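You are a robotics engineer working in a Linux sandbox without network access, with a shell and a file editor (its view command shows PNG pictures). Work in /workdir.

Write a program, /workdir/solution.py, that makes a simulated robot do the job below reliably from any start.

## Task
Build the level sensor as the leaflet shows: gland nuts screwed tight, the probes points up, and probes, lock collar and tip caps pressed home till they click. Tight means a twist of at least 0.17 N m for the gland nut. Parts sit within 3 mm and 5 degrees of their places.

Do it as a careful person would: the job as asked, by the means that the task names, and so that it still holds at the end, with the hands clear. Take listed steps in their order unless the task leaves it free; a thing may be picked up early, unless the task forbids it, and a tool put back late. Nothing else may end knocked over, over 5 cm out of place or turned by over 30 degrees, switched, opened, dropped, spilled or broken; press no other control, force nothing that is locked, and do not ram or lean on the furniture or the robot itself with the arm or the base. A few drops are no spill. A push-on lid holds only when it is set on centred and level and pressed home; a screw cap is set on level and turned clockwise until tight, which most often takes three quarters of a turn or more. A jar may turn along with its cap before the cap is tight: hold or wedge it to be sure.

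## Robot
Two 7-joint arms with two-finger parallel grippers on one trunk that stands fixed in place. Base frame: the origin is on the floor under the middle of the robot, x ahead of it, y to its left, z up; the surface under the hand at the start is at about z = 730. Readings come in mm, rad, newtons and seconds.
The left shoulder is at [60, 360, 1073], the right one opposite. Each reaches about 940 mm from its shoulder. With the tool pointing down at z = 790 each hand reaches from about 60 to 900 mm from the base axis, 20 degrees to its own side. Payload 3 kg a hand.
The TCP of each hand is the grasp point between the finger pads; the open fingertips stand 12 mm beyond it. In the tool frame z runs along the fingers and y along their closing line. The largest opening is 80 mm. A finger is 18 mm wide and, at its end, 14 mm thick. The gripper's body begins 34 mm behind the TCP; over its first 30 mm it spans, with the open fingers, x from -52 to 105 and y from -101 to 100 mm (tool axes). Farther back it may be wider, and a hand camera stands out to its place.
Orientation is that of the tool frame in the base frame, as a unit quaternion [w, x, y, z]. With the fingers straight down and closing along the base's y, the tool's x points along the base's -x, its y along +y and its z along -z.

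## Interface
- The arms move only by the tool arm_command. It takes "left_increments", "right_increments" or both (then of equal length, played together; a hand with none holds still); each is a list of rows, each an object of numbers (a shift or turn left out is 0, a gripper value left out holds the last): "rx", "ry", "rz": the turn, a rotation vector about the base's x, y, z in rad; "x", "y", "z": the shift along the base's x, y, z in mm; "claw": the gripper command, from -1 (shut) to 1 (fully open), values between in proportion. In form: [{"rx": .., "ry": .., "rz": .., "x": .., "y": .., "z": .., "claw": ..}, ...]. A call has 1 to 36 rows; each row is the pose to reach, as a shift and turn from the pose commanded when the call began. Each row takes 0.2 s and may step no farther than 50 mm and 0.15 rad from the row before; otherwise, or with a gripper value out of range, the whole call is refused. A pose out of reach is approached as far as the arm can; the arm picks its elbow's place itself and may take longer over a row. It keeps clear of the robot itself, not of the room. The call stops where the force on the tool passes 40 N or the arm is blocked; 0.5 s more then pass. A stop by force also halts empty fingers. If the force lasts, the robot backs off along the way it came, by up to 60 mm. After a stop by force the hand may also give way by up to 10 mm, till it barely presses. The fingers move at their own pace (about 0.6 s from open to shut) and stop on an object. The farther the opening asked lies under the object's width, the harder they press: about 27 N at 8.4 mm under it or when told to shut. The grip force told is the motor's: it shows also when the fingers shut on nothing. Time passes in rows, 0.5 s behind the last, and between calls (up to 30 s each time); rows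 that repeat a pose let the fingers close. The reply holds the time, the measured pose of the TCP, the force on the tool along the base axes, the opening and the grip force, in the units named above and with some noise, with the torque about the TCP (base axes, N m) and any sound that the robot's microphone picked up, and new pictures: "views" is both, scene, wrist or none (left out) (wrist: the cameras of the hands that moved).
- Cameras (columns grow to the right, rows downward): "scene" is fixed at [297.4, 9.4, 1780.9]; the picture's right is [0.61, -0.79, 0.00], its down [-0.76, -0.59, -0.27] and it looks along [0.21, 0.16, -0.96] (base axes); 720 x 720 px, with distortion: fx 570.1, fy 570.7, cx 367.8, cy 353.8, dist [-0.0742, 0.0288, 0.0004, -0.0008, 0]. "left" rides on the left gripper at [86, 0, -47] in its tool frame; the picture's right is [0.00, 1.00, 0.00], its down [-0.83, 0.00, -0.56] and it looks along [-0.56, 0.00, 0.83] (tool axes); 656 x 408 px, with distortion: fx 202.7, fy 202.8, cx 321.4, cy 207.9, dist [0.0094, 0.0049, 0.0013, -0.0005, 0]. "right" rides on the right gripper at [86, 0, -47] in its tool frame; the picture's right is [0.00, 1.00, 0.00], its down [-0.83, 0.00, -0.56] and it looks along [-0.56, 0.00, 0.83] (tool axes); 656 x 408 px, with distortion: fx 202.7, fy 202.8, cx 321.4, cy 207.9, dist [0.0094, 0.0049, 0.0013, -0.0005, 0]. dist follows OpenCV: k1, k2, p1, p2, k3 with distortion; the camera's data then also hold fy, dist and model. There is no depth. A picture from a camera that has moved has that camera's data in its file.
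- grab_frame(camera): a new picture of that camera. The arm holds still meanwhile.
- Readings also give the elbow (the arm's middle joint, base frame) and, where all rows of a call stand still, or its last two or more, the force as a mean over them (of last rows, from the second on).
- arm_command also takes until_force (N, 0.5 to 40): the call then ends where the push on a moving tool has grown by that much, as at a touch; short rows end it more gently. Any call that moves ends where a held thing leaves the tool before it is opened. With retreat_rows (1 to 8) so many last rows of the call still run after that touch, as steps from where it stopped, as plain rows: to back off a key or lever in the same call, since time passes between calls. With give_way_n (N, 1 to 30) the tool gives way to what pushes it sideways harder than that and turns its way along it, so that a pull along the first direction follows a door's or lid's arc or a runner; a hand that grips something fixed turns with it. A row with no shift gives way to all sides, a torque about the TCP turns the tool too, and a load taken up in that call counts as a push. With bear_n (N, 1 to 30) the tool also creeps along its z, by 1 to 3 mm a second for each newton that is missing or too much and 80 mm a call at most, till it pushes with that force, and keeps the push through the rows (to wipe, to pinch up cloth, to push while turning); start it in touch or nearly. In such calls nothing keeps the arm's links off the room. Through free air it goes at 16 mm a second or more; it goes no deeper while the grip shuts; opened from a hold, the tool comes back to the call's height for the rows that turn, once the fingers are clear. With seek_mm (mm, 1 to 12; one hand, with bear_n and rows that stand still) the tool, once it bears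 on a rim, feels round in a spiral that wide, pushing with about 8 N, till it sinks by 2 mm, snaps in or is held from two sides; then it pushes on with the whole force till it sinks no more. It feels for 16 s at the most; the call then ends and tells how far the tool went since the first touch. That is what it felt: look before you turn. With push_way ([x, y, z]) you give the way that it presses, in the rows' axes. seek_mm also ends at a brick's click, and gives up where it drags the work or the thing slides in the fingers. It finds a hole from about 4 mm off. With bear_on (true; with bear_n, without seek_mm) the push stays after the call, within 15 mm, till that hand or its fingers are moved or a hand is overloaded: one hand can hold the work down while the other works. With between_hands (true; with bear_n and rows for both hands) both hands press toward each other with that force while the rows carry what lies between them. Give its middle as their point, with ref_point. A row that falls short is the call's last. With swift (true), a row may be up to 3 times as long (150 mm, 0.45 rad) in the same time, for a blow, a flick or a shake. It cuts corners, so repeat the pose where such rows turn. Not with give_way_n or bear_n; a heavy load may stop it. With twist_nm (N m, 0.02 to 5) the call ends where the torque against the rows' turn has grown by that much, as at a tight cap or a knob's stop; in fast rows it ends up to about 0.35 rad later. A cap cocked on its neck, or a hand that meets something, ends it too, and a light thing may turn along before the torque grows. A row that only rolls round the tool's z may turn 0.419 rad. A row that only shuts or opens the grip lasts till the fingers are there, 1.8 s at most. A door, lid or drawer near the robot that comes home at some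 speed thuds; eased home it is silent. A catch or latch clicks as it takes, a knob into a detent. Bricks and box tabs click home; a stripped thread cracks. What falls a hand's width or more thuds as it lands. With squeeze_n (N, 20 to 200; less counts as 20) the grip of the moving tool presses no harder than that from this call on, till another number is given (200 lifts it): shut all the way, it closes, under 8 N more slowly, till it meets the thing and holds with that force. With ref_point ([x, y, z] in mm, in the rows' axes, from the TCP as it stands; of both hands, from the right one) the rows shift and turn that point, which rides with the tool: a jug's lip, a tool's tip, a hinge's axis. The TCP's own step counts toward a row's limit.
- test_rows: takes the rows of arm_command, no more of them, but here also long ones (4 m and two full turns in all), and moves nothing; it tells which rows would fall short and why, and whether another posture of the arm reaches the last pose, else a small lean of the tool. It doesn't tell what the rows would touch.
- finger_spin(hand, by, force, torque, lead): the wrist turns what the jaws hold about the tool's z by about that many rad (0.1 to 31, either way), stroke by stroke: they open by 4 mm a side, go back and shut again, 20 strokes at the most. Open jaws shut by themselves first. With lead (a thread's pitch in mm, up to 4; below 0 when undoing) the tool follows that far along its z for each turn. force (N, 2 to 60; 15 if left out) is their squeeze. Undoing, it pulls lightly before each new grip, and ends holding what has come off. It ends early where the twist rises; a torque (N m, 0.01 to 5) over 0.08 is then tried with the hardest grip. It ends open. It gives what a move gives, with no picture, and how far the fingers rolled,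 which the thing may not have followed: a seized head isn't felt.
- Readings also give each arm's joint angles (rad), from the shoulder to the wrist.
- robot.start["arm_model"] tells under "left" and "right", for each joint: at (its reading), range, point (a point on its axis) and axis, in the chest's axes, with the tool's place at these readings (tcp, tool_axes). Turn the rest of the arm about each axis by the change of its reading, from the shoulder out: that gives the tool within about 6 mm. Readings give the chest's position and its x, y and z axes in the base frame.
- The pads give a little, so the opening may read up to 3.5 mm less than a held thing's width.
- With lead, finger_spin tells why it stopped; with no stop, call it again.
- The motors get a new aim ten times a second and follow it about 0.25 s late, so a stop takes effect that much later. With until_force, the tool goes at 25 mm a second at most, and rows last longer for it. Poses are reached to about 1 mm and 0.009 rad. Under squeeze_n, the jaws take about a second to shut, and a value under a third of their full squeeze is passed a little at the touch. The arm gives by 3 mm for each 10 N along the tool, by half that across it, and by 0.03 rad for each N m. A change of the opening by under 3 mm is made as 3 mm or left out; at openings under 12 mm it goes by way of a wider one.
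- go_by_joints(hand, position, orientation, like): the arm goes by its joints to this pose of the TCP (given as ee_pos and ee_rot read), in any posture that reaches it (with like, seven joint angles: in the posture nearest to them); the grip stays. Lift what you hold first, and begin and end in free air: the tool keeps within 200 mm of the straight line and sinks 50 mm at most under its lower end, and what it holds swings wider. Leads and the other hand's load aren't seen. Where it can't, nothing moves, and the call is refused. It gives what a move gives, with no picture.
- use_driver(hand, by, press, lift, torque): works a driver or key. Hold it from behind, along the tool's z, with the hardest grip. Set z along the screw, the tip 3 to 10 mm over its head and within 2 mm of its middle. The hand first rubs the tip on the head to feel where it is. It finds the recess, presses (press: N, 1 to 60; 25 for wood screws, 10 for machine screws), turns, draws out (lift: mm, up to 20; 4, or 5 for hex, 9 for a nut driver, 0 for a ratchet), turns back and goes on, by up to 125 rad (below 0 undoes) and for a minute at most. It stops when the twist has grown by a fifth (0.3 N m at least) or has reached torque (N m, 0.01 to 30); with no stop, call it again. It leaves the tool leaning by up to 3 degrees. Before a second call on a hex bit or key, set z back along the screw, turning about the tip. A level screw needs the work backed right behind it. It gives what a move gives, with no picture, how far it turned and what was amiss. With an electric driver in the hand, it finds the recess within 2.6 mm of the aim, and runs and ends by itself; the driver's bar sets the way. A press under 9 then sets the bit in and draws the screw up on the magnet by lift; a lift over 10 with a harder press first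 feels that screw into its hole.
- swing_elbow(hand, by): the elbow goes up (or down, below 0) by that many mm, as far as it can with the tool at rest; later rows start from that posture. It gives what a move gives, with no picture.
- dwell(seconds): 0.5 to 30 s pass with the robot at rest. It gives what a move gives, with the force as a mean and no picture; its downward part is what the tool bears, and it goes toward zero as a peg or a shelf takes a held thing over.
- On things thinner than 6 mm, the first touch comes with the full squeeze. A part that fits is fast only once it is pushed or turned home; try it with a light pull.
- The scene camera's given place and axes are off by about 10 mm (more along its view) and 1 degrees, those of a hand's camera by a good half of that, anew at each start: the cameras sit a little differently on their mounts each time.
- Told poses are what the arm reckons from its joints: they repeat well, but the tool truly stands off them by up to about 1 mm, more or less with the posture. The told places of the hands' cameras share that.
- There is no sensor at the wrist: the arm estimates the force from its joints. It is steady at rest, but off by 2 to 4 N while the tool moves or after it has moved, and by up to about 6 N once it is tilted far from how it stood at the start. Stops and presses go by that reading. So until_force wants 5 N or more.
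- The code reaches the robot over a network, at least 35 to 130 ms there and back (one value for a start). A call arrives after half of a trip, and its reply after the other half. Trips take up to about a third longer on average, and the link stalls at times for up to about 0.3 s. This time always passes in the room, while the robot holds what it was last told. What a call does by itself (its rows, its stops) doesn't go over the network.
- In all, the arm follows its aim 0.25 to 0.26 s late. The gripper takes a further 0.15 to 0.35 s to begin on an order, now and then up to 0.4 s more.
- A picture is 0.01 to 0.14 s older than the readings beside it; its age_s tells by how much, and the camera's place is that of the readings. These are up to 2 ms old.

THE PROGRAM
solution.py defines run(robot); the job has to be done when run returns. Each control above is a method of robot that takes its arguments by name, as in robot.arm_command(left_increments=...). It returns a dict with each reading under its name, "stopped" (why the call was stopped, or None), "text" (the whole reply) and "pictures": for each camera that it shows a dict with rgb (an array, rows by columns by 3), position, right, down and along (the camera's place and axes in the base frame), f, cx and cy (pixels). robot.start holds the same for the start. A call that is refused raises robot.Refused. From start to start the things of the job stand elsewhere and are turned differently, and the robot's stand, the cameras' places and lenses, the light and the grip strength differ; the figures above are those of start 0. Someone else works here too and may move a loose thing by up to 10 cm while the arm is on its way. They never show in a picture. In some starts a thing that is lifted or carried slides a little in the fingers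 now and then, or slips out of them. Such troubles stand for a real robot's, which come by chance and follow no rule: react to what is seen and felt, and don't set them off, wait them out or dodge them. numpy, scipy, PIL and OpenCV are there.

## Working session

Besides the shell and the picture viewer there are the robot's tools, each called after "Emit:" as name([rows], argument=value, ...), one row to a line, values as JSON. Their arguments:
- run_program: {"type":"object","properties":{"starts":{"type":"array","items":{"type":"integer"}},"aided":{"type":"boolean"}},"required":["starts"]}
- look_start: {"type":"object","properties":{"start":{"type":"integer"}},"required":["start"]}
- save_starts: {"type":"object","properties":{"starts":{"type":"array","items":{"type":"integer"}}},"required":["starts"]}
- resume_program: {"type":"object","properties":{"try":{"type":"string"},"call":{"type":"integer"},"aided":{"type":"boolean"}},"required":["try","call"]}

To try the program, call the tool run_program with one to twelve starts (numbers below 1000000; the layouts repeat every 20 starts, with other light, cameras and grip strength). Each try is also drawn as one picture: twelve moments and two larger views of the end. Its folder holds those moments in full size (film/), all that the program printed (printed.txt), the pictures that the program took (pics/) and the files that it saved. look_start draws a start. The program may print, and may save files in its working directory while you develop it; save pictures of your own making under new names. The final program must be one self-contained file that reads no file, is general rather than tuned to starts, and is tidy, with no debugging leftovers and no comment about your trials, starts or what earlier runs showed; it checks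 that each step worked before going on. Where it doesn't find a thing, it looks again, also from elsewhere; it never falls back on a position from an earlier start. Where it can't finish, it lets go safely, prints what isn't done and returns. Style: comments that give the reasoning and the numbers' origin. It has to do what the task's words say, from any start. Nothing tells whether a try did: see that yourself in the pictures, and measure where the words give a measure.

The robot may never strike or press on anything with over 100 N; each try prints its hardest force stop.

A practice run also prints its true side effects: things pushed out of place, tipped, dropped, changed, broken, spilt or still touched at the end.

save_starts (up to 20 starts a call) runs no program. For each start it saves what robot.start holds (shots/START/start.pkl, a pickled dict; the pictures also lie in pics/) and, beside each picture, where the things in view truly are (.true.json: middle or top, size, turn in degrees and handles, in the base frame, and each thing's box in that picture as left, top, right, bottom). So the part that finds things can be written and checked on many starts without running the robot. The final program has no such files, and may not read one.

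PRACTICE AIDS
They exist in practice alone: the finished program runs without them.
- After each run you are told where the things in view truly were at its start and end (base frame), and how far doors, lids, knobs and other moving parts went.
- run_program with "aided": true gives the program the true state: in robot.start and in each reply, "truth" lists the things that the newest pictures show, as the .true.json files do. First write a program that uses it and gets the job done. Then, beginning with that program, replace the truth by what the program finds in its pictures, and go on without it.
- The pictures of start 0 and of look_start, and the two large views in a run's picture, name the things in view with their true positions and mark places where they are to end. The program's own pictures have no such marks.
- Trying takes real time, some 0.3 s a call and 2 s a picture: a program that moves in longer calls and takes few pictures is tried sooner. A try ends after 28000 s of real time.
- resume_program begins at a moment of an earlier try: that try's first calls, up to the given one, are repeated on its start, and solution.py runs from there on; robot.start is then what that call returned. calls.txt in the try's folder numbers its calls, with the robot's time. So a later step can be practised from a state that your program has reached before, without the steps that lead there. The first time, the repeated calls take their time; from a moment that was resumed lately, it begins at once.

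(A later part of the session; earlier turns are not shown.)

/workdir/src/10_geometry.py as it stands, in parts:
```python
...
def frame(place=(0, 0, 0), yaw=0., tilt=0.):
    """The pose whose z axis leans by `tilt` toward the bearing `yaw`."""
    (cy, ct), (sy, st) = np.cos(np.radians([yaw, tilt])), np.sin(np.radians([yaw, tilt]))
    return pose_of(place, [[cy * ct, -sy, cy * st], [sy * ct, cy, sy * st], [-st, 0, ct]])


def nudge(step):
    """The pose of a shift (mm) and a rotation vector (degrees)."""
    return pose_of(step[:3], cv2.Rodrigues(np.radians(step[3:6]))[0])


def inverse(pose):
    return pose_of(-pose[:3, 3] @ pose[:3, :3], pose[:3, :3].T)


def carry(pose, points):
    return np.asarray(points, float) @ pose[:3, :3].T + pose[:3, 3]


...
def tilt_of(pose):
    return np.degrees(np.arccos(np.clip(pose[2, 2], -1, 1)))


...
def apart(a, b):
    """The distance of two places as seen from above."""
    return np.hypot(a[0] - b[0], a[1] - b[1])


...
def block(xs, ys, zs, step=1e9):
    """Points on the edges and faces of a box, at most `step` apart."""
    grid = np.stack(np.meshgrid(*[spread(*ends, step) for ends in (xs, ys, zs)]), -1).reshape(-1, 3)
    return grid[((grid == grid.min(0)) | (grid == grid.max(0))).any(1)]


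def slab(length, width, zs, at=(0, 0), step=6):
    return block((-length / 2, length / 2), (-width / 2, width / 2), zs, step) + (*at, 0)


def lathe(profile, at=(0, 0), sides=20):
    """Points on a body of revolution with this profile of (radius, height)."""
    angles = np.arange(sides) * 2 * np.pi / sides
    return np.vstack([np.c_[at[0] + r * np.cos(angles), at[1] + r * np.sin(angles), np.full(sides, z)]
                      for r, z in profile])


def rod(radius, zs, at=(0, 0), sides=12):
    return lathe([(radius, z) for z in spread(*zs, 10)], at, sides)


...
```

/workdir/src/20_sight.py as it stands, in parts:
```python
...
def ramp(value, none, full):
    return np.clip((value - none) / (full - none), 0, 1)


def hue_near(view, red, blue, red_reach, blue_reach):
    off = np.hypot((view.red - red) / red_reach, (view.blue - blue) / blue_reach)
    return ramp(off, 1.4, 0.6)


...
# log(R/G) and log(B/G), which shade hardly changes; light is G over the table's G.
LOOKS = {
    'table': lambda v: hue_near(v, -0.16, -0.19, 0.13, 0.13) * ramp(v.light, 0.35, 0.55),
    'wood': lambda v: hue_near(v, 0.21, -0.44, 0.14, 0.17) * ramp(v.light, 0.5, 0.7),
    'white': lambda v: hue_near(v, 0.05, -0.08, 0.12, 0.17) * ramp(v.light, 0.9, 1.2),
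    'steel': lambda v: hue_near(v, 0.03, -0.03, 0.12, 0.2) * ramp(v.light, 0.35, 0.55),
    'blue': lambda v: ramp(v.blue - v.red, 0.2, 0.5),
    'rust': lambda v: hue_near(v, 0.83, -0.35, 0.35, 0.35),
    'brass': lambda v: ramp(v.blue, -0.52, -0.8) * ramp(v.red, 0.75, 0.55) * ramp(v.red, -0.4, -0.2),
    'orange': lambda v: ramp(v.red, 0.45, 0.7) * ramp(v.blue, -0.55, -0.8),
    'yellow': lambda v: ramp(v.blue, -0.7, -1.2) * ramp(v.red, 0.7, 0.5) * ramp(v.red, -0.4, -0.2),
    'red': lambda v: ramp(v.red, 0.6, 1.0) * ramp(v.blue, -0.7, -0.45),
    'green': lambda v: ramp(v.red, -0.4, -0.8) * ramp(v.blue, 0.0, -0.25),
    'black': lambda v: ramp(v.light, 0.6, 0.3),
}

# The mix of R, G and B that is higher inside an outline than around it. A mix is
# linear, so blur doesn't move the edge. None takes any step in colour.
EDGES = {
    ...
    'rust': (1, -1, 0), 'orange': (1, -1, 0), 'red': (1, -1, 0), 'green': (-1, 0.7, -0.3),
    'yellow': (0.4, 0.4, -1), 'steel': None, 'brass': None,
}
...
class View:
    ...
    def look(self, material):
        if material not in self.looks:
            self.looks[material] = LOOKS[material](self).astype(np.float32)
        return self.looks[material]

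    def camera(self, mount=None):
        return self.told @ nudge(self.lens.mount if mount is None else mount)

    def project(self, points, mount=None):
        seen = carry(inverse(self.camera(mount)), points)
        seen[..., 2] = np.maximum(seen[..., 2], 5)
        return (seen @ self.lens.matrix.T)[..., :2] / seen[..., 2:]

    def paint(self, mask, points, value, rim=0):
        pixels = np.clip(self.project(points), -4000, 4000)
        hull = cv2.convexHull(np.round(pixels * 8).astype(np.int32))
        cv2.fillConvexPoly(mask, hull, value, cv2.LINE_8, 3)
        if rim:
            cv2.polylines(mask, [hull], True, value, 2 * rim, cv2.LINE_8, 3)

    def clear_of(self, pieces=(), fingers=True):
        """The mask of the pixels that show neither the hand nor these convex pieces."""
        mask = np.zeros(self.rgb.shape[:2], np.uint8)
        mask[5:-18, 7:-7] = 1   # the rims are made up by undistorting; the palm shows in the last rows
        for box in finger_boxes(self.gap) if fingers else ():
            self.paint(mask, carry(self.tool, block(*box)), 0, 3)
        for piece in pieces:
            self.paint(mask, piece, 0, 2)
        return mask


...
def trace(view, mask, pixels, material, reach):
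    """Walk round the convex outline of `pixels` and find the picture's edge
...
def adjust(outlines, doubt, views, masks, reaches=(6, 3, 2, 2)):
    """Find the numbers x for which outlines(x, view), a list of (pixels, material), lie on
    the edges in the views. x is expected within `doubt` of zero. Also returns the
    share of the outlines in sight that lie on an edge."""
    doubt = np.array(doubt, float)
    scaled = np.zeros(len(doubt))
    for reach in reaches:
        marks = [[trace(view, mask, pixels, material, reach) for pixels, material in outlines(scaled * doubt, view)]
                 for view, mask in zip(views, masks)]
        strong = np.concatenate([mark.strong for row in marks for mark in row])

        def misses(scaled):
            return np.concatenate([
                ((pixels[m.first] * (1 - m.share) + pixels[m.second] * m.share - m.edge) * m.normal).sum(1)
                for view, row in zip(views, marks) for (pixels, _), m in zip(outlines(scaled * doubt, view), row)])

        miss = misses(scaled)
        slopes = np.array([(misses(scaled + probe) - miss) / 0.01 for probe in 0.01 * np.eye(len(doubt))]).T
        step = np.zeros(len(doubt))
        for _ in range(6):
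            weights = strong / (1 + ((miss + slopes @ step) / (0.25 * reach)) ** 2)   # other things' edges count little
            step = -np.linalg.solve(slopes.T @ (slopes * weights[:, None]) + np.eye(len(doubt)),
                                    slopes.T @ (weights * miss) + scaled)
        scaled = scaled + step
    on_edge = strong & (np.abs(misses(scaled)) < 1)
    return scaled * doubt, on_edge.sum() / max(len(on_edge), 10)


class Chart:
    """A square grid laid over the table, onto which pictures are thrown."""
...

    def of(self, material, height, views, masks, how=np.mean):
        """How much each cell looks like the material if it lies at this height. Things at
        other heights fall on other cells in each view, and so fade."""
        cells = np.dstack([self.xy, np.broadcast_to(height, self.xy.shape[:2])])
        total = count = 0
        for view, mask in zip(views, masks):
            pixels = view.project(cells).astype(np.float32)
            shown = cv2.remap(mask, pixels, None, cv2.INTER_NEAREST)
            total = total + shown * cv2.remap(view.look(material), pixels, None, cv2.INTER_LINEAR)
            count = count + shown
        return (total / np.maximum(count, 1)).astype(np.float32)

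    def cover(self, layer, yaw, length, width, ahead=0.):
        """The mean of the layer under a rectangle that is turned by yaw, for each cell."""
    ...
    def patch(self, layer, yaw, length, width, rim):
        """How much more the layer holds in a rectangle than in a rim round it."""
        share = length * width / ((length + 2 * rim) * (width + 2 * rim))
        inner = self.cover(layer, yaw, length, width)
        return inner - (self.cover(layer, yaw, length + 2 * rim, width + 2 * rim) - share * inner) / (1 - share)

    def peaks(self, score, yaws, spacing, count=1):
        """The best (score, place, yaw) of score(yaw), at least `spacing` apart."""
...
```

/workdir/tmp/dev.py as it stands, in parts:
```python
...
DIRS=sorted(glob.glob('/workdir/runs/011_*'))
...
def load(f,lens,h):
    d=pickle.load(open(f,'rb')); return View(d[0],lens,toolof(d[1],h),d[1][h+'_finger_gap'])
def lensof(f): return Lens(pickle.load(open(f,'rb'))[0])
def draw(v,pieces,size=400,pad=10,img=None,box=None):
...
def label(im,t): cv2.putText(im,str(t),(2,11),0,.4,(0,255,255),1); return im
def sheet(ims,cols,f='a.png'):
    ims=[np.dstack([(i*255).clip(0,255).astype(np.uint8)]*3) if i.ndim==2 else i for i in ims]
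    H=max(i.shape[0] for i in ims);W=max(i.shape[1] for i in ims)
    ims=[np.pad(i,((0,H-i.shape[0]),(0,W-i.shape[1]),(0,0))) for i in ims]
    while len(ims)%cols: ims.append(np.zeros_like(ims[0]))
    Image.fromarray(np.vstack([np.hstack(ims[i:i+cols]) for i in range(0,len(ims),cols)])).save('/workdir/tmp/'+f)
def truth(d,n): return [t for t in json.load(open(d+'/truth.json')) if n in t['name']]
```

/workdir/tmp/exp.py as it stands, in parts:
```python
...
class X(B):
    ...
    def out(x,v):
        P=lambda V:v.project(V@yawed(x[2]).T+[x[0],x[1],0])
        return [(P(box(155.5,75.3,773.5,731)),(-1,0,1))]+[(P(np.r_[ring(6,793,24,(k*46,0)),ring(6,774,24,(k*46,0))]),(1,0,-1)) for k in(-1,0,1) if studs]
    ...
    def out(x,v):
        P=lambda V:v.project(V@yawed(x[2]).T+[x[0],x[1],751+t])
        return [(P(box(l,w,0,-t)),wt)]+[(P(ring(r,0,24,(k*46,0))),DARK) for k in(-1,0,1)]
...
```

View /workdir/tmp/a.png

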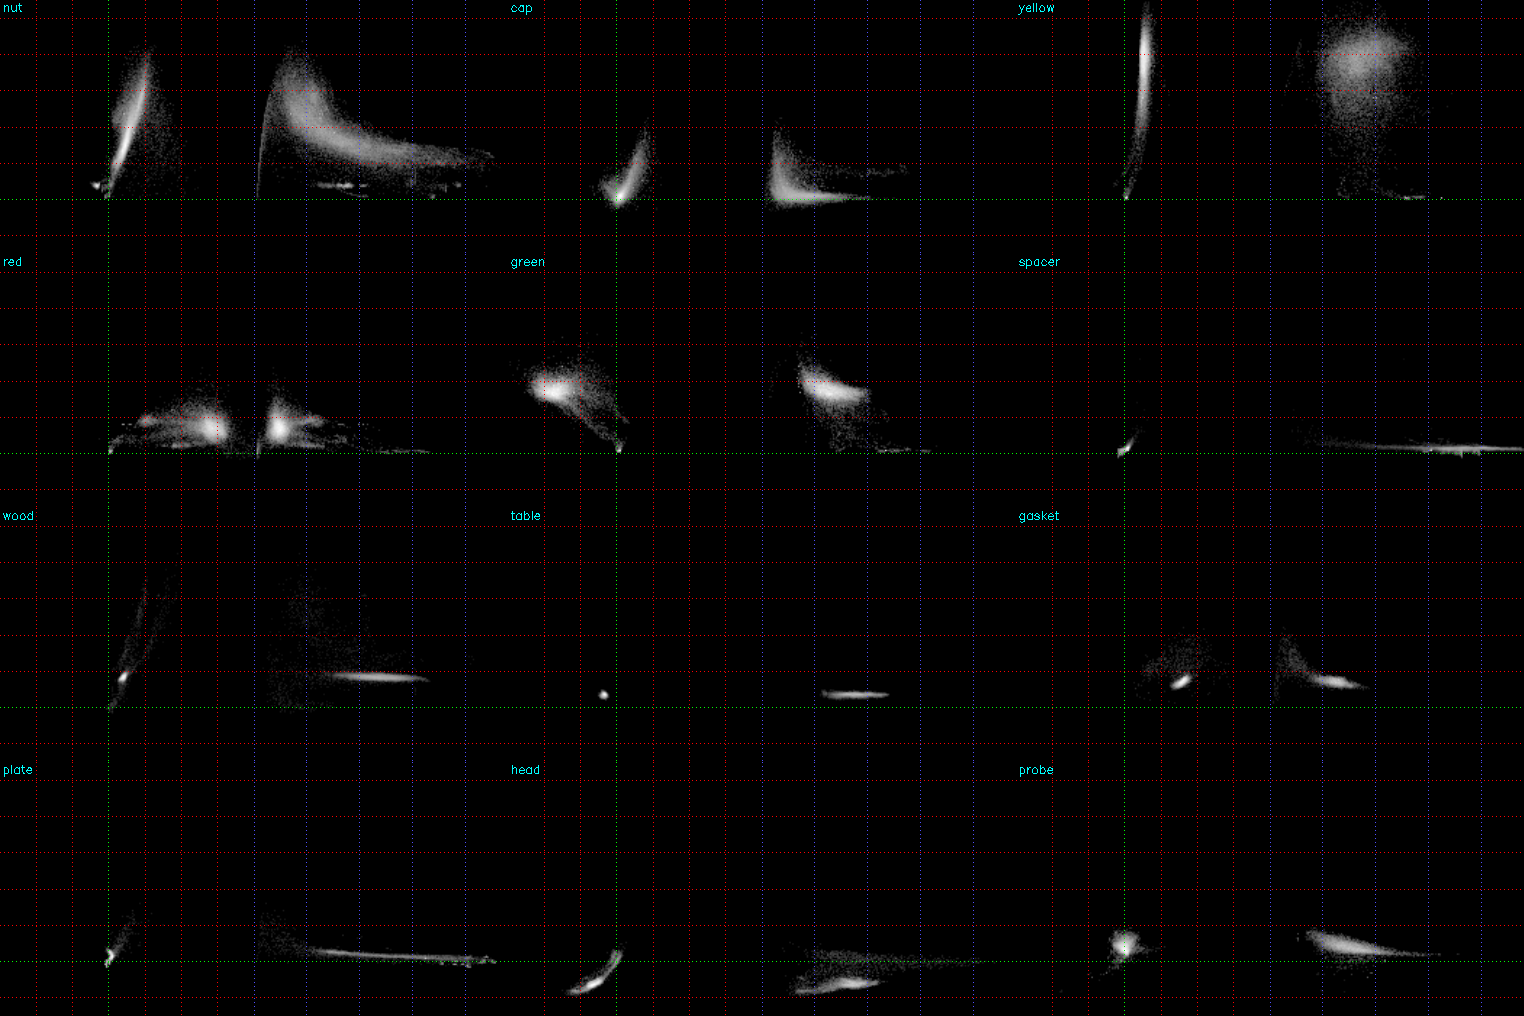

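```bash
cd /workdir && python - <<'E'
import re
s=open('src/20_sight.py').read()
a=s.index("LOOKS = {"); b=s.index("# The mix of R, G and B")
s=s[:a]+'''LOOKS = {
    'table': lambda v: hue_near(v, -0.17, -0.18, 0.11, 0.11) * ramp(v.light, 0.35, 0.55),
    'wood': lambda v: hue_near(v, 0.21, -0.43, 0.14, 0.17) * ramp(v.light, 0.5, 0.7),
    'white': lambda v: hue_near(v, 0.02, -0.07, 0.14, 0.15) * ramp(v.light, 0.9, 1.2),
    'steel': lambda v: hue_near(v, 0.02, -0.1, 0.11, 0.17) * ramp(v.light, 0.3, 0.5),
    'blue': lambda v: ramp(v.blue - v.red, 0.15, 0.4),
    'rust': lambda v: hue_near(v, 0.8, -0.37, 0.3, 0.3),
    'brass': lambda v: (np.maximum(ramp(v.blue, -0.5, -0.65), ramp(v.blue, -0.2, -0.3) * ramp(v.light, 1.6, 1.8))
                        * ramp(abs(v.red - 0.2), 0.48, 0.35)),
    'orange': lambda v: ramp(v.red, 0.45, 0.65) * ramp(v.blue, -0.55, -0.75),
    'yellow': lambda v: ramp(v.blue, -0.8, -1.4) * ramp(abs(v.red - 0.25), 0.35, 0.2),
    'red': lambda v: ramp(v.red, 0.6, 1.0) * ramp(v.blue, -0.85, -0.6),
    'green': lambda v: ramp(v.red, -0.25, -0.55) * ramp(v.blue, -0.4, -0.65),
    'black': lambda v: ramp(v.light, 0.68, 0.45) * ramp(v.red, 0.55, 0.35) * ramp(v.blue, -0.8, -0.55),
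}

'''+s[b:]
s=s.replace("mask[5:-18, 7:-7] = 1 ","mask[5:-26, 7:-7] = 1 ")
s=s.replace('''    the edges in the views. x is expected within `doubt` of zero. Also returns the
    share of the outlines in sight that lie on an edge."""
    doubt = np.array(doubt, float)
    scaled = np.zeros(len(doubt))
    for reach in reaches:
        marks = [[trace(view, mask, pixels, material, reach) for pixels, material in outlines(scaled * doubt, view)]
''','''    the edges in the views. x is expected within `doubt` of zero. Also returns how
    well the outlines in sight lie on an edge, from 0 to 1."""
    free = np.diag(np.array(doubt, float))[np.nonzero(doubt)]
    scaled = np.zeros(len(free))
    for reach in reaches:
        marks = [[trace(view, mask, pixels, material, reach) for pixels, material in outlines(scaled @ free, view)]
''')
s=s.replace("zip(outlines(scaled * doubt, view), row)","zip(outlines(scaled @ free, view), row)").replace("np.eye(len(doubt))","np.eye(len(free))").replace("step = np.zeros(len(doubt))","step = np.zeros(len(free))")
s=s.replace('''    on_edge = strong & (np.abs(misses(scaled)) < 1)
    return scaled * doubt, on_edge.sum() / max(len(on_edge), 10)''','''    on_edge = strong / (1 + misses(scaled) ** 2)
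    return scaled @ free, on_edge.sum() / max(len(on_edge), 20)''')
s=s.replace('''    def of(self, material, height, views, masks, how=np.mean):
        """How much each cell looks like the material if it lies at this height. Things at
        other heights fall on other cells in each view, and so fade."""''','''    def of(self, material, height, views, masks):
        """How much each cell looks like the material if it lies at this height: 1 for yes, -1 for
        no and 0 if unseen. Things at other heights fall on other cells in each view, and so fade."""''')
s=s.replace("total = total + shown * cv2.remap(view.look(material), pixels, None, cv2.INTER_LINEAR)","total = total + shown * (2 * cv2.remap(view.look(material), pixels, None, cv2.INTER_LINEAR) - 1)")
s=s.replace('''        return inner - (self.cover(layer, yaw, length + 2 * rim, width + 2 * rim) - share * inner) / (1 - share)''','''        outer = (self.cover(layer, yaw, length + 2 * rim, width + 2 * rim) - share * inner) / (1 - share)
        return (inner - outer) / 2''')
s=s.replace('"""How much more the layer holds in a rectangle than in a rim round it."""','"""How much more the layer holds in a rectangle than in a rim round it, up to 1."""')
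open('src/20_sight.py','w').write(s)
E
cat > src/30_things.py <<'E'
# ---------------------------------------------------------------------------
# The kit. Sizes are measured on the parts. Each shape has its origin in the
# middle of its foot, with x along its length and z up as it is built in.
# ---------------------------------------------------------------------------

TABLE = 730.
PITCH = 46.          # from stud to stud
BOARD_HEIGHT = 9.
SUPPORT_TOP = 21.    # over the table: gasket, plate and spacer wait on two ribs each
LEAFLET_LEAN = 29.


class Shape:
    """Convex solids, each (points, material), of which the first is the body. Solids of no
    material are only obstacles. Holes are rings of points in the top or the foot."""

    def __init__(self, name, solids, holes=()):
        self.name, self.solids, self.holes = name, solids, holes
        body, self.material = solids[0]
        self.length, self.width, self.height = np.ptp(body, axis=0)
        self.round = abs(self.length - self.width) < 1


def turned(name, material, profile, holes=()):
    return Shape(name, [(lathe(profile), material)], [lathe([hole]) for hole in holes])


def bar(name, material, length, width, height, bore):
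    return Shape(name, [(slab(length, width, (0, height)), material)],
                 [lathe([(bore, height)], (k * PITCH, 0)) for k in (-1, 0, 1)])


def board(name, fittings):
    return Shape(name, [(slab(260, 250, (0, BOARD_HEIGHT)), 'wood')] + fittings)


def ribs(x, y, length):
    return [(slab(length, 9, (BOARD_HEIGHT, SUPPORT_TOP), (x, y + side * 23)), None) for side in (-1, 1)]


def pins(radius, height, places, material='black'):
    return [(rod(radius, (BOARD_HEIGHT, BOARD_HEIGHT + height), at), material) for at in places]


HEAD = Shape('sensor head', [(slab(155.5, 75.3, (0.5, 43.5)), 'blue'), (slab(20, 20, (12, 32), (87, 0)), None)]
             + [(rod(6, (44, 63.5), (k * PITCH, 0), 20), 'stud') for k in (-1, 0, 1)])
GASKET = bar('gasket', 'rust', 136, 40, 4, 6.6)
PLATE = bar('mounting plate', 'steel', 184, 50, 5, 6.6)
SPACER = bar('spacer bar', 'white', 116, 22, 9, 2.6)
NUT = turned('gland nut', 'brass', [(11.8, 0), (11.8, 14), (10.7, 18)], [(2.9, 18), (6.2, 0)])
PROBE = turned('probe', 'steel', [(2, 0), (2, 195), (0.5, 199)])
SLEEVES = {colour: turned(colour + ' sleeve', colour, [(5.8, 0), (5.8, 122)], [(2.5, 122), (2.5, 0)])
           for colour in ('yellow', 'red', 'green')}
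COLLAR = turned('lock collar', 'orange', [(7.8, 0), (7.8, 10)], [(2.3, 10), (2.3, 0)])
CAP = turned('tip cap', 'black', [(5.8, 0), (5.8, 19.5), (3.8, 22)])

# What the two boards hold in fixed slots, as (shape, x, y, height over the table).
ROD_SLOTS = [(GASKET, -62, 0, SUPPORT_TOP), (PLATE, 10, 0, SUPPORT_TOP)] + [(PROBE, 85, y, 13) for y in (-15, 35, 85)]
SLEEVE_SLOTS = [(SPACER, 20, 40, SUPPORT_TOP)] + [
    (SLEEVES[colour], 90, y, BOARD_HEIGHT) for colour, y in (('green', 20), ('yellow', -35), ('red', -90))]
ROD_BOARD = board('board of the probes', ribs(-62, 0, 50) + ribs(10, 0, 60)
                  + [(slab(25, 129.3, (BOARD_HEIGHT, 43.2), (85.2, 35)), 'black')])
SLEEVE_BOARD = board('board of the sleeves', ribs(20, 40, 32) + pins(5, 6.5, [(-72, y) for y in (90, 40, -10)])
                     + pins(1.7, 8.5, [(-72, -59), (-72, -99), (-25, -99), (20, -58)], None)
                     + pins(2, 50, [slot[1:3] for slot in SLEEVE_SLOTS[1:]], None))

# An A3 sheet that leans back; as an obstacle it is a flight of steps.
LEAFLET = Shape('leaflet', [(carry(frame(tilt=LEAFLET_LEAN), slab(0.1, 420, (0, 301))), 'white')])
LEAFLET_STEPS = [block((z * np.tan(np.radians(LEAFLET_LEAN)), 200), (-212, 212), (0, z + 12))
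                 for z in range(0, 263, 12)]


class Part:
    """A thing and where it is believed to be."""

    def __init__(self, shape, pose):
        self.shape, self.pose = shape, pose

    @property
    def middle(self):
        return carry(self.pose, (0, 0, self.shape.height / 2))

    @property
    def solids(self):
        return [carry(self.pose, points) for points, _ in self.shape.solids]

    def outlines_from(self, view):
        """The (points, material) that have an outline in this view. A hole seen at a slant has none."""
        eye = carry(inverse(self.pose), view.camera()[:3, 3])
        facing = [hole for hole in self.shape.holes
                  if (eye - hole[0])[2] * np.sign(hole[0, 2] - 1) > 0.4 * np.linalg.norm(eye - hole[0])]
        return [solid for solid in self.shape.solids if solid[1]] + [(hole, 'black') for hole in facing]


def resting(shape, place, ground, yaw, tilt=0.):
    """A part with its middle over `place` and its lowest point on the ground."""
    lift = abs(np.cos(np.radians(tilt))) * shape.height / 2 + np.sin(np.radians(tilt)) * shape.width / 2
    return Part(shape, frame((*place[:2], ground + lift), yaw, tilt) @ frame((0, 0, -shape.height / 2)))


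E
sed -i "s/    'yellow': (0.4, 0.4, -1), 'steel': None, 'brass': None,/    'yellow': (0.4, 0.4, -1), 'stud': (1, 0, -1), 'steel': None, 'brass': None,/" src/20_sight.py
sed -i "s/def slab(length, width, zs, at=(0, 0), step=6):/def slab(length, width, zs, at=(0, 0), step=1e9):/" src/10_geometry.py
sed -i "s/return lathe(\[(radius, z) for z in spread(\*zs, 10)\], at, sides)/return lathe([(radius, z) for z in zs], at, sides)/" src/10_geometry.py
cat > src/40_scene.py <<'E'
# ---------------------------------------------------------------------------
# The scene: all that is known to be on the table.
# ---------------------------------------------------------------------------

Fit = namedtuple('Fit', 'part score')

SEEN = 0.3   # the score from which a fit counts as the thing itself


class Scene:
    def __init__(self):
        self.boards, self.parts, self.leaflet = [], [], None

    def ground(self, xy):
        """The height of the table or the board at these places."""
        height = np.full(np.shape(xy)[:-1], TABLE)
        for each in self.boards:
            local = np.abs((xy - each.pose[:2, 3]) @ each.pose[:2, :2])
            height = height + BOARD_HEIGHT * (local < (each.shape.length / 2, each.shape.width / 2)).all(-1)
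        return height

    def solids(self, without=()):
        """The convex pieces of all that stands on the table and the boards."""
        return ([solid for each in self.boards for solid in each.solids[1:]]
                + [solid for part in self.parts if part not in without for solid in part.solids])

    def masks(self, part, views, without=()):
        """For each view, the pixels where nothing is in front of the part."""
        solids, masks = self.solids(without), []
        for view in views:
            eye = view.camera()[:3, 3]
            masks.append(view.clear_of([solid for solid in solids if hides(solid, part, eye)]))
        return masks

    def fit(self, part, views, doubt, masks=None, pivot=None, reaches=(6, 3, 2, 2)):
        """Move a copy of the part onto its edges in the views. `doubt` is how far it may
        shift along and turn about the axes of `pivot`; those of the base if left out."""
        masks = masks or self.masks(part, views, [part])
        pivot = frame(part.middle) if pivot is None else pivot
        local = inverse(pivot) @ part.pose
        drawn = {view: part.outlines_from(view) for view in views}

        def outlines(x, view):
            pose = pivot @ nudge(x) @ local
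            return [(view.project(carry(pose, points)), material) for points, material in drawn[view]]

        x, on_edges = adjust(outlines, doubt, views, masks, reaches)
        moved = Part(part.shape, pivot @ nudge(x) @ local)
        return Fit(moved, on_edges * ramp(filling(moved, views, masks), 0.1, 0.6))

    def spots(self, shape, middle, reach, views, count, without=()):
        """Where the colour of this shape gathers, as lists of the poses that it may have there."""
        small = max(shape.height, shape.length) < 30
        chart = Chart(middle, reach, 2 if shape.width < 30 else 4)
        ground = self.ground(chart.xy)
        masks = [view.clear_of(self.solids(without)) for view in views]

        def search(heights, length, width, yaws):
            layer = np.mean([chart.of(shape.material, ground + z, views, masks) for z in heights], 0)
            return chart.peaks(lambda yaw: chart.patch(layer, yaw, length, width, 6), yaws, 15, count)

        found = []
        if small:
            size = np.sqrt(shape.width * shape.height) * 0.9
            attitudes = [(0, 0), (0, 180)] + list(itertools.product(range(0, 360, 45), (45, 90)))
            found = [(score, place, attitudes) for score, place, _ in search([size / 2], size, size, [0])]
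        elif shape.round:
            standing = search(np.linspace(0.1, 0.9, 5) * shape.height, shape.width, shape.width, [0])
            lying = search([shape.width / 2], shape.height, shape.width, np.arange(0, 180, 2))
            found = ([(score, place, [(0, 0)]) for score, place, _ in standing]
                     + [(score, place, [(yaw, 90), (yaw + 180, 90)]) for score, place, yaw in lying])
        else:
            flat = search([shape.height * 0.8], shape.length, shape.width, np.arange(0, 180, 5))
            found = [(score, place, [(yaw, 0)]) for score, place, yaw in flat]
        return [[resting(shape, place, self.ground(place), *attitude) for attitude in attitudes]
                for score, place, attitudes in sorted(found, key=lambda spot: -spot[0])[:count] if score > 0.12]

    def best(self, guesses, views, without=()):
        """The best fit that comes of these guesses at one thing."""
        shape = guesses[0].shape
        masks = self.masks(guesses[0], views, without)
        tipping = 20 if shape.height < 30 and shape.round else 3
        doubt = (4, 4, 4, tipping, tipping, 20)
        fits = [self.fit(guess, views, doubt, masks, reaches=(7, 4, 3)) for guess in guesses]
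        fits = [self.fit(fit.part, views, doubt, masks, reaches=(3, 2, 2))
                for fit in sorted(fits, key=lambda fit: -fit.score)[:4]]
        return max(fits, key=lambda fit: fit.score)


def hides(solid, part, eye):
    """Whether the solid is nearer to the eye than the part, as judged at the height that both share."""
    own = part.solids[0]
    height = np.clip(solid[:, 2].mean(), own[:, 2].min(), own[:, 2].max())
    if solid[:, 2].min() > own[:, 2].max() - 1 or solid[:, 2].max() < own[:, 2].min() + 1:
        return (solid[:, 2].mean() - height) * (eye[2] - height) > 0
    return apart(solid.mean(0), eye) < apart(part.middle, eye)


def filling(part, views, masks):
    """The share of the part's body in sight that has its colour."""
    total = count = 0
    for view, mask in zip(views, masks):
        body = np.zeros_like(mask)
        view.paint(body, part.solids[0], 1)
        shown = (body & mask) > 0
        total, count = total + view.look(part.shape.material)[shown].sum(), count + shown.sum()
    return total / max(count, 1)


E
cat > tmp/t8.py <<'E'
exec(open('/workdir/tmp/dev.py').read())
cal=pickle.load(open('tmp/cal.pkl','rb'))
def setup(d):
    lens=lensof(f'{d}/overR.pkl'); lens.gain,lens.mount,P=cal[d,'right']
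    sc=Scene(); B=Part(SLEEVE_BOARD,P@frame((0,0,-9))); sc.boards=[B]
    sc.parts=[Part(s,B.pose@frame((x,y,z),90)) for s,x,y,z in SLEEVE_SLOTS]
    return lens,sc,B
if __name__=='__main__':
  for d in DIRS:
    lens,sc,B=setup(d); t0=time.time()
    vs=[load(f'{d}/b2_{k}.pkl',lens,'right') for k in range(4)]
    print(d[-2:],[ '%.2f'%sc.fit(p,vs,(2,2,1,1,1,2)).score for p in sc.parts])
    for shape,n,nm in((NUT,5,'nut'),(COLLAR,2,'collar'),(CAP,5,'cap')):
        tr=truth(d,nm); o=[]
        for g in sc.spots(shape,B.middle,230,vs,n):
            f=sc.best(g,vs); 
            t=min(tr,key=lambda t:np.linalg.norm(f.part.middle-t['centre'])) if tr else dict(centre=f.part.middle,tilt=0)
            o.append('%.2f e%.1f t%d/%d'%(f.score,np.linalg.norm(f.part.middle-t['centre']),tilt_of(f.part.pose),t['tilt']))
        print('  ',nm,' | '.join(o))
    print('   %.1fs'%(time.time()-t0))
E
python tmp/t8.py
```

```text
21 ['0.81', '0.94', '0.94', '0.88']
   nut 0.60 e4.2 t67/90 | 0.81 e0.5 t0/0 | 0.86 e1.1 t1/0 | 0.42 e97.6 t80/0 | 0.02 e51.3 t89/0
   collar 0.84 e0.0 t3/0 | 0.00 e0.0 t20/0
   cap 0.95 e1.3 t88/90 | 0.88 e1.9 t89/88 | 0.09 e44.6 t22/90 | 0.53 e8.6 t27/88 | 0.00 e61.2 t1/88
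   3.6s
22 ['0.76', '0.81', '0.84', '0.84']
   nut 0.62 e6.1 t87/90 | 0.77 e1.2 t0/0 | 0.79 e1.6 t1/0 | 0.22 e141.1 t65/0 | 0.80 e1.6 t1/0
   collar 0.66 e0.0 t5/0 | 0.00 e0.0 t15/0
   cap 0.88 e0.5 t88/88 | 0.86 e1.1 t89/90 | 0.79 e2.1 t50/127 | 0.00 e121.9 t2/88 | 0.07 e58.5 t39/90
   3.6s
24 ['0.81', '0.91', '0.92', '0.89']
   nut 0.22 e53.3 t25/0 | 0.81 e0.3 t31/33 | 0.80 e0.7 t1/0 | 0.61 e0.9 t4/0 | 0.00 e138.1 t9/0
   collar 0.00 e0.0 t18/0 | 0.00 e0.0 t3/0
   cap 0.95 e1.4 t91/90 | 0.95 e1.5 t90/90 | 0.90 e1.1 t93/90 | 0.09 e53.4 t164/90 | 0.14 e101.0 t12/90
   3.5s
27 ['0.80', '0.93', '0.93', '0.89']
   nut 0.74 e1.4 t2/0 | 0.19 e119.2 t32/0 | 0.82 e1.5 t2/0 | 0.82 e1.0 t1/0 | 0.04 e92.6 t56/0
   collar 0.90 e0.0 t2/0 | 0.00 e0.0 t14/0
   cap 0.97 e1.3 t88/90 | 0.96 e0.4 t90/90 | 0.96 e0.9 t90/90 | 0.00 e65.8 t6/90 | 0.05 e36.3 t18/90
   3.6s
28 ['0.80', '0.81', '0.84', '0.80']
   nut 0.75 e1.1 t24/26 | 0.79 e1.7 t27/28 | 0.27 e189.4 t81/28 | 0.47 e1.4 t8/0 | 0.64 e2.0 t135/26
   collar 0.69 e0.0 t7/0 | 0.00 e0.0 t12/0
   cap 0.86 e2.1 t97/88 | 0.85 e0.9 t91/88 | 0.86 e2.0 t88/88 | 0.04 e54.7 t32/88 | 0.03 e30.4 t149/88
   3.3s
29 ['0.81', '0.86', '0.88', '0.86']
   nut 0.76 e1.1 t0/0 | 0.75 e1.8 t86/90 | 0.26 e62.4 t85/0 | 0.82 e1.1 t0/0 | 0.00 e135.6 t29/0
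   collar 0.58 e0.0 t5/0 | 0.00 e0.0 t23/0
   cap 0.89 e1.0 t93/90 | 0.89 e1.1 t91/90 | 0.76 e1.8 t88/90 | 0.00 e46.5 t2/90 | 0.00 e39.7 t6/90
   3.4s
30 ['0.81', '0.89', '0.88', '0.84']
   nut 0.84 e0.7 t30/30 | 0.80 e2.1 t1/0 | 0.75 e1.4 t1/0 | 0.31 e152.0 t78/0 | 0.01 e171.4 t82/30
   collar 0.69 e1.6 t5/0 | 0.00 e108.4 t16/0
   cap 0.94 e1.8 t91/90 | 0.93 e1.6 t88/90 | 0.91 e3.0 t89/90 | 0.00 e37.9 t3/90 | 0.00 e50.1 t3/90
   3.5s
31 ['0.81', '0.93', '0.94', '0.89']
   nut 0.22 e116.0 t76/31 | 0.86 e0.8 t29/31 | 0.85 e0.9 t0/0 | 0.54 e1.8 t90/0 | 0.00 e98.5 t23/31
   collar 0.00 e0.0 t10/0 | 0.00 e0.0 t28/0
   cap 0.96 e0.8 t88/88 | 0.95 e1.2 t91/90 | 0.93 e0.6 t87/88 | 0.06 e69.3 t150/88 | 0.00 e111.2 t1/88
   3.3s
32 ['0.83', '0.93', '0.93', '0.90']
   nut 0.25 e135.6 t49/32 | 0.75 e0.3 t30/32 | 0.72 e2.2 t46/32 | 0.63 e15.8 t87/32 | 0.03 e152.8 t87/32
   collar 0.00 e0.0 t11/0 | 0.00 e0.0 t4/0
   cap 0.96 e0.9 t87/88 | 0.93 e1.4 t91/90 | 0.07 e61.2 t160/90 | 0.78 e1.3 t77/88 | 0.07 e105.3 t20/88
   3.2s
34 ['0.80', '0.87', '0.87', '0.85']
   nut 0.76 e3.2 t25/26 | 0.77 e2.5 t25/26 | 0.83 e2.2 t0/0 | 0.02 e157.9 t57/26 | 0.00 e53.9 t22/26
   collar 0.82 e0.0 t3/0 | 0.00 e0.0 t4/0
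   cap 0.89 e1.5 t82/90 | 0.92 e1.1 t86/88 | 0.00 e69.1 t4/88 | 0.12 e76.0 t160/90 | 0.00 e93.8 t1/90
   3.2s
37 ['0.79', '0.92', '0.88', '0.83']
   nut 0.77 e1.5 t26/28 | 0.70 e2.6 t96/90 | 0.20 e146.8 t59/90 | 0.82 e2.3 t3/0 | 0.00 e75.7 t28/90
   collar 0.79 e0.0 t5/0 | 0.00 e0.0 t26/0
   cap 0.93 e1.8 t85/88 | 0.92 e1.8 t89/90 | 0.06 e83.4 t43/90 | 0.00 e68.9 t2/88 | 0.00 e116.9 t5/88
   3.2s
38 ['0.83', '0.92', '0.94', '0.91']
   nut 0.80 e0.6 t1/0 | 0.81 e1.5 t2/0 | 0.62 e4.1 t50/33 | 0.20 e110.8 t63/0 | 0.00 e111.8 t17/33
   collar 0.86 e0.0 t3/0 | 0.00 e0.0 t15/0
   cap 0.95 e1.1 t85/88 | 0.86 e1.5 t85/90 | 0.95 e1.0 t89/88 | 0.00 e41.1 t34/88 | 0.00 e86.1 t21/88
   3.2s
```

```bash
cd /workdir && python - <<'E'
s=open('src/40_scene.py').read()
s=s.replace('''        """The convex pieces of all that stands on the table and the boards."""
        return ([solid for each in self.boards for solid in each.solids[1:]]
''','''        """The convex pieces that block the view. The thin pins don't, and parts may stand on them."""
        return ([solid for each in self.boards for solid in each.solids[1:] if np.ptp(solid[:, 0]) > 5]
''')
open('src/40_scene.py','w').write(s)
E
cat > tmp/t9.py <<'E'
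__name__='x'; exec(open('/workdir/tmp/t8.py').read())
nm=sys.argv[1]; shape={'cap':CAP,'nut':NUT}[nm]; ims=[]
for d in DIRS:
    lens,sc,B=setup(d)
    for i in range(3):
        fs=sorted(glob.glob(f'{d}/{nm}{i}_*.pkl'))
        if not fs: continue
        vs=[load(f,lens,'right') for f in fs]; t=truth(d,nm)
        t=min(t,key=lambda t:apart(t['centre'],vs[0].tool[:3,3]+ (0 if apart(vs[0].tool[:3,3],vs[1].tool[:3,3])<5 else -60*vs[0].tool[:3,0])))
        g=sc.spots(shape,t['centre'],20,vs,1)
        if not g: print(d[-2:],i,'none'); continue
        f=sc.best(g[0],vs); p=f.part
        fl=Part(shape,p.pose@frame((0,0,shape.height),0,180)); f2=sc.fit(fl,vs,(2,2,2,5,5,5),sc.masks(p,vs),reaches=(3,2,2))
        print(d[-2:],i,'%.2f/%.2f'%(f.score,f2.score),p.middle-t['centre'],'t%d/%d'%(tilt_of(p.pose),t['tilt']),int(vs[0].tool[2,3]))
        for v in vs: ims.append(label(draw(v,[v.project(carry(p.pose,q)) for q,_ in p.outlines_from(v)],125,pad=6),d[-2:]+'.%d %.2f/%.2f'%(i,f.score,f2.score)))
sheet(ims,12)
E
python tmp/t9.py cap
```

```text
21 0 0.97/0.89 [1.03 0.44 0.76] t83/90 879
21 1 0.92/0.84 [ 1.44 -0.32  0.3 ] t89/88 880
21 2 0.92/0.84 [0.08 0.05 1.66] t89/88 799
22 0 0.87/0.77 [ 0.32 -0.27  1.56] t87/88 880
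22 1 0.86/0.85 [ 0.99 -0.44  0.87] t133/127 880
22 2 0.78/0.74 [ 0.86 -0.18  1.81] t97/90 800
24 0 0.96/0.90 [-0.61  0.39  1.25] t94/90 880
24 1 0.65/0.89 [-1.79 -1.66 -0.52] t71/90 799
24 2 0.65/0.63 [-0.18  7.78  2.96] t100/90 879
27 0 0.96/0.81 [0.12 0.57 1.56] t88/90 800
27 1 0.96/0.88 [-0.34 -0.71  1.84] t92/90 880
27 2 0.98/0.91 [ 0.75  1.02 -0.88] t89/90 879
28 0 0.93/0.77 [-1.13  1.63  0.72] t75/88 800
28 1 0.86/0.78 [-0.61  0.83  1.04] t83/88 880
28 2 0.94/0.92 [-1.26 -0.74 -0.06] t79/88 880
29 0 0.92/0.85 [0.25 0.84 0.29] t89/90 880
29 1 0.78/0.81 [1.36 0.87 1.46] t91/90 800
29 2 0.90/0.84 [0.4  0.95 0.37] t79/90 880
30 0 0.94/0.87 [-1.1   0.13  1.82] t92/90 880
30 1 0.93/0.87 [-1.37  0.09  1.84] t90/90 880
30 2 0.95/0.85 [-1.52 -0.12  1.04] t88/90 880
31 0 0.96/0.91 [0.42 0.57 0.77] t87/88 879
31 1 0.93/0.79 [0.37 0.59 1.23] t88/90 801
31 2 0.97/0.89 [0.12 0.02 1.15] t88/88 880
32 0 0.93/0.88 [-0.64  0.03  1.28] t88/88 880
32 1 0.92/0.87 [ 0.08 -0.17  1.67] t87/90 799
32 2 0.49/0.49 [ -4.8  -11.85   5.86] t89/88 880
34 0 0.87/0.80 [-0.62 -0.37 -0.68] t86/90 879
34 1 0.90/0.77 [-1.02 -0.02  0.98] t87/90 799
34 2 0.86/0.78 [-0.72 -0.26  0.84] t96/88 879
37 0 0.97/0.95 [-1.3   1.69 -0.45] t179/0 799
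37 1 0.97/0.91 [-0.59  1.41  1.71] t84/88 879
37 2 0.87/0.76 [-1.81  1.1   2.1 ] t88/90 799
38 0 0.91/0.84 [-0.1  -0.46  2.11] t87/88 799
38 1 0.96/0.85 [ 0.04 -0.55  2.16] t92/88 800
38 2 0.66/0.64 [-1.84 -0.39  6.58] t151/90 880
```

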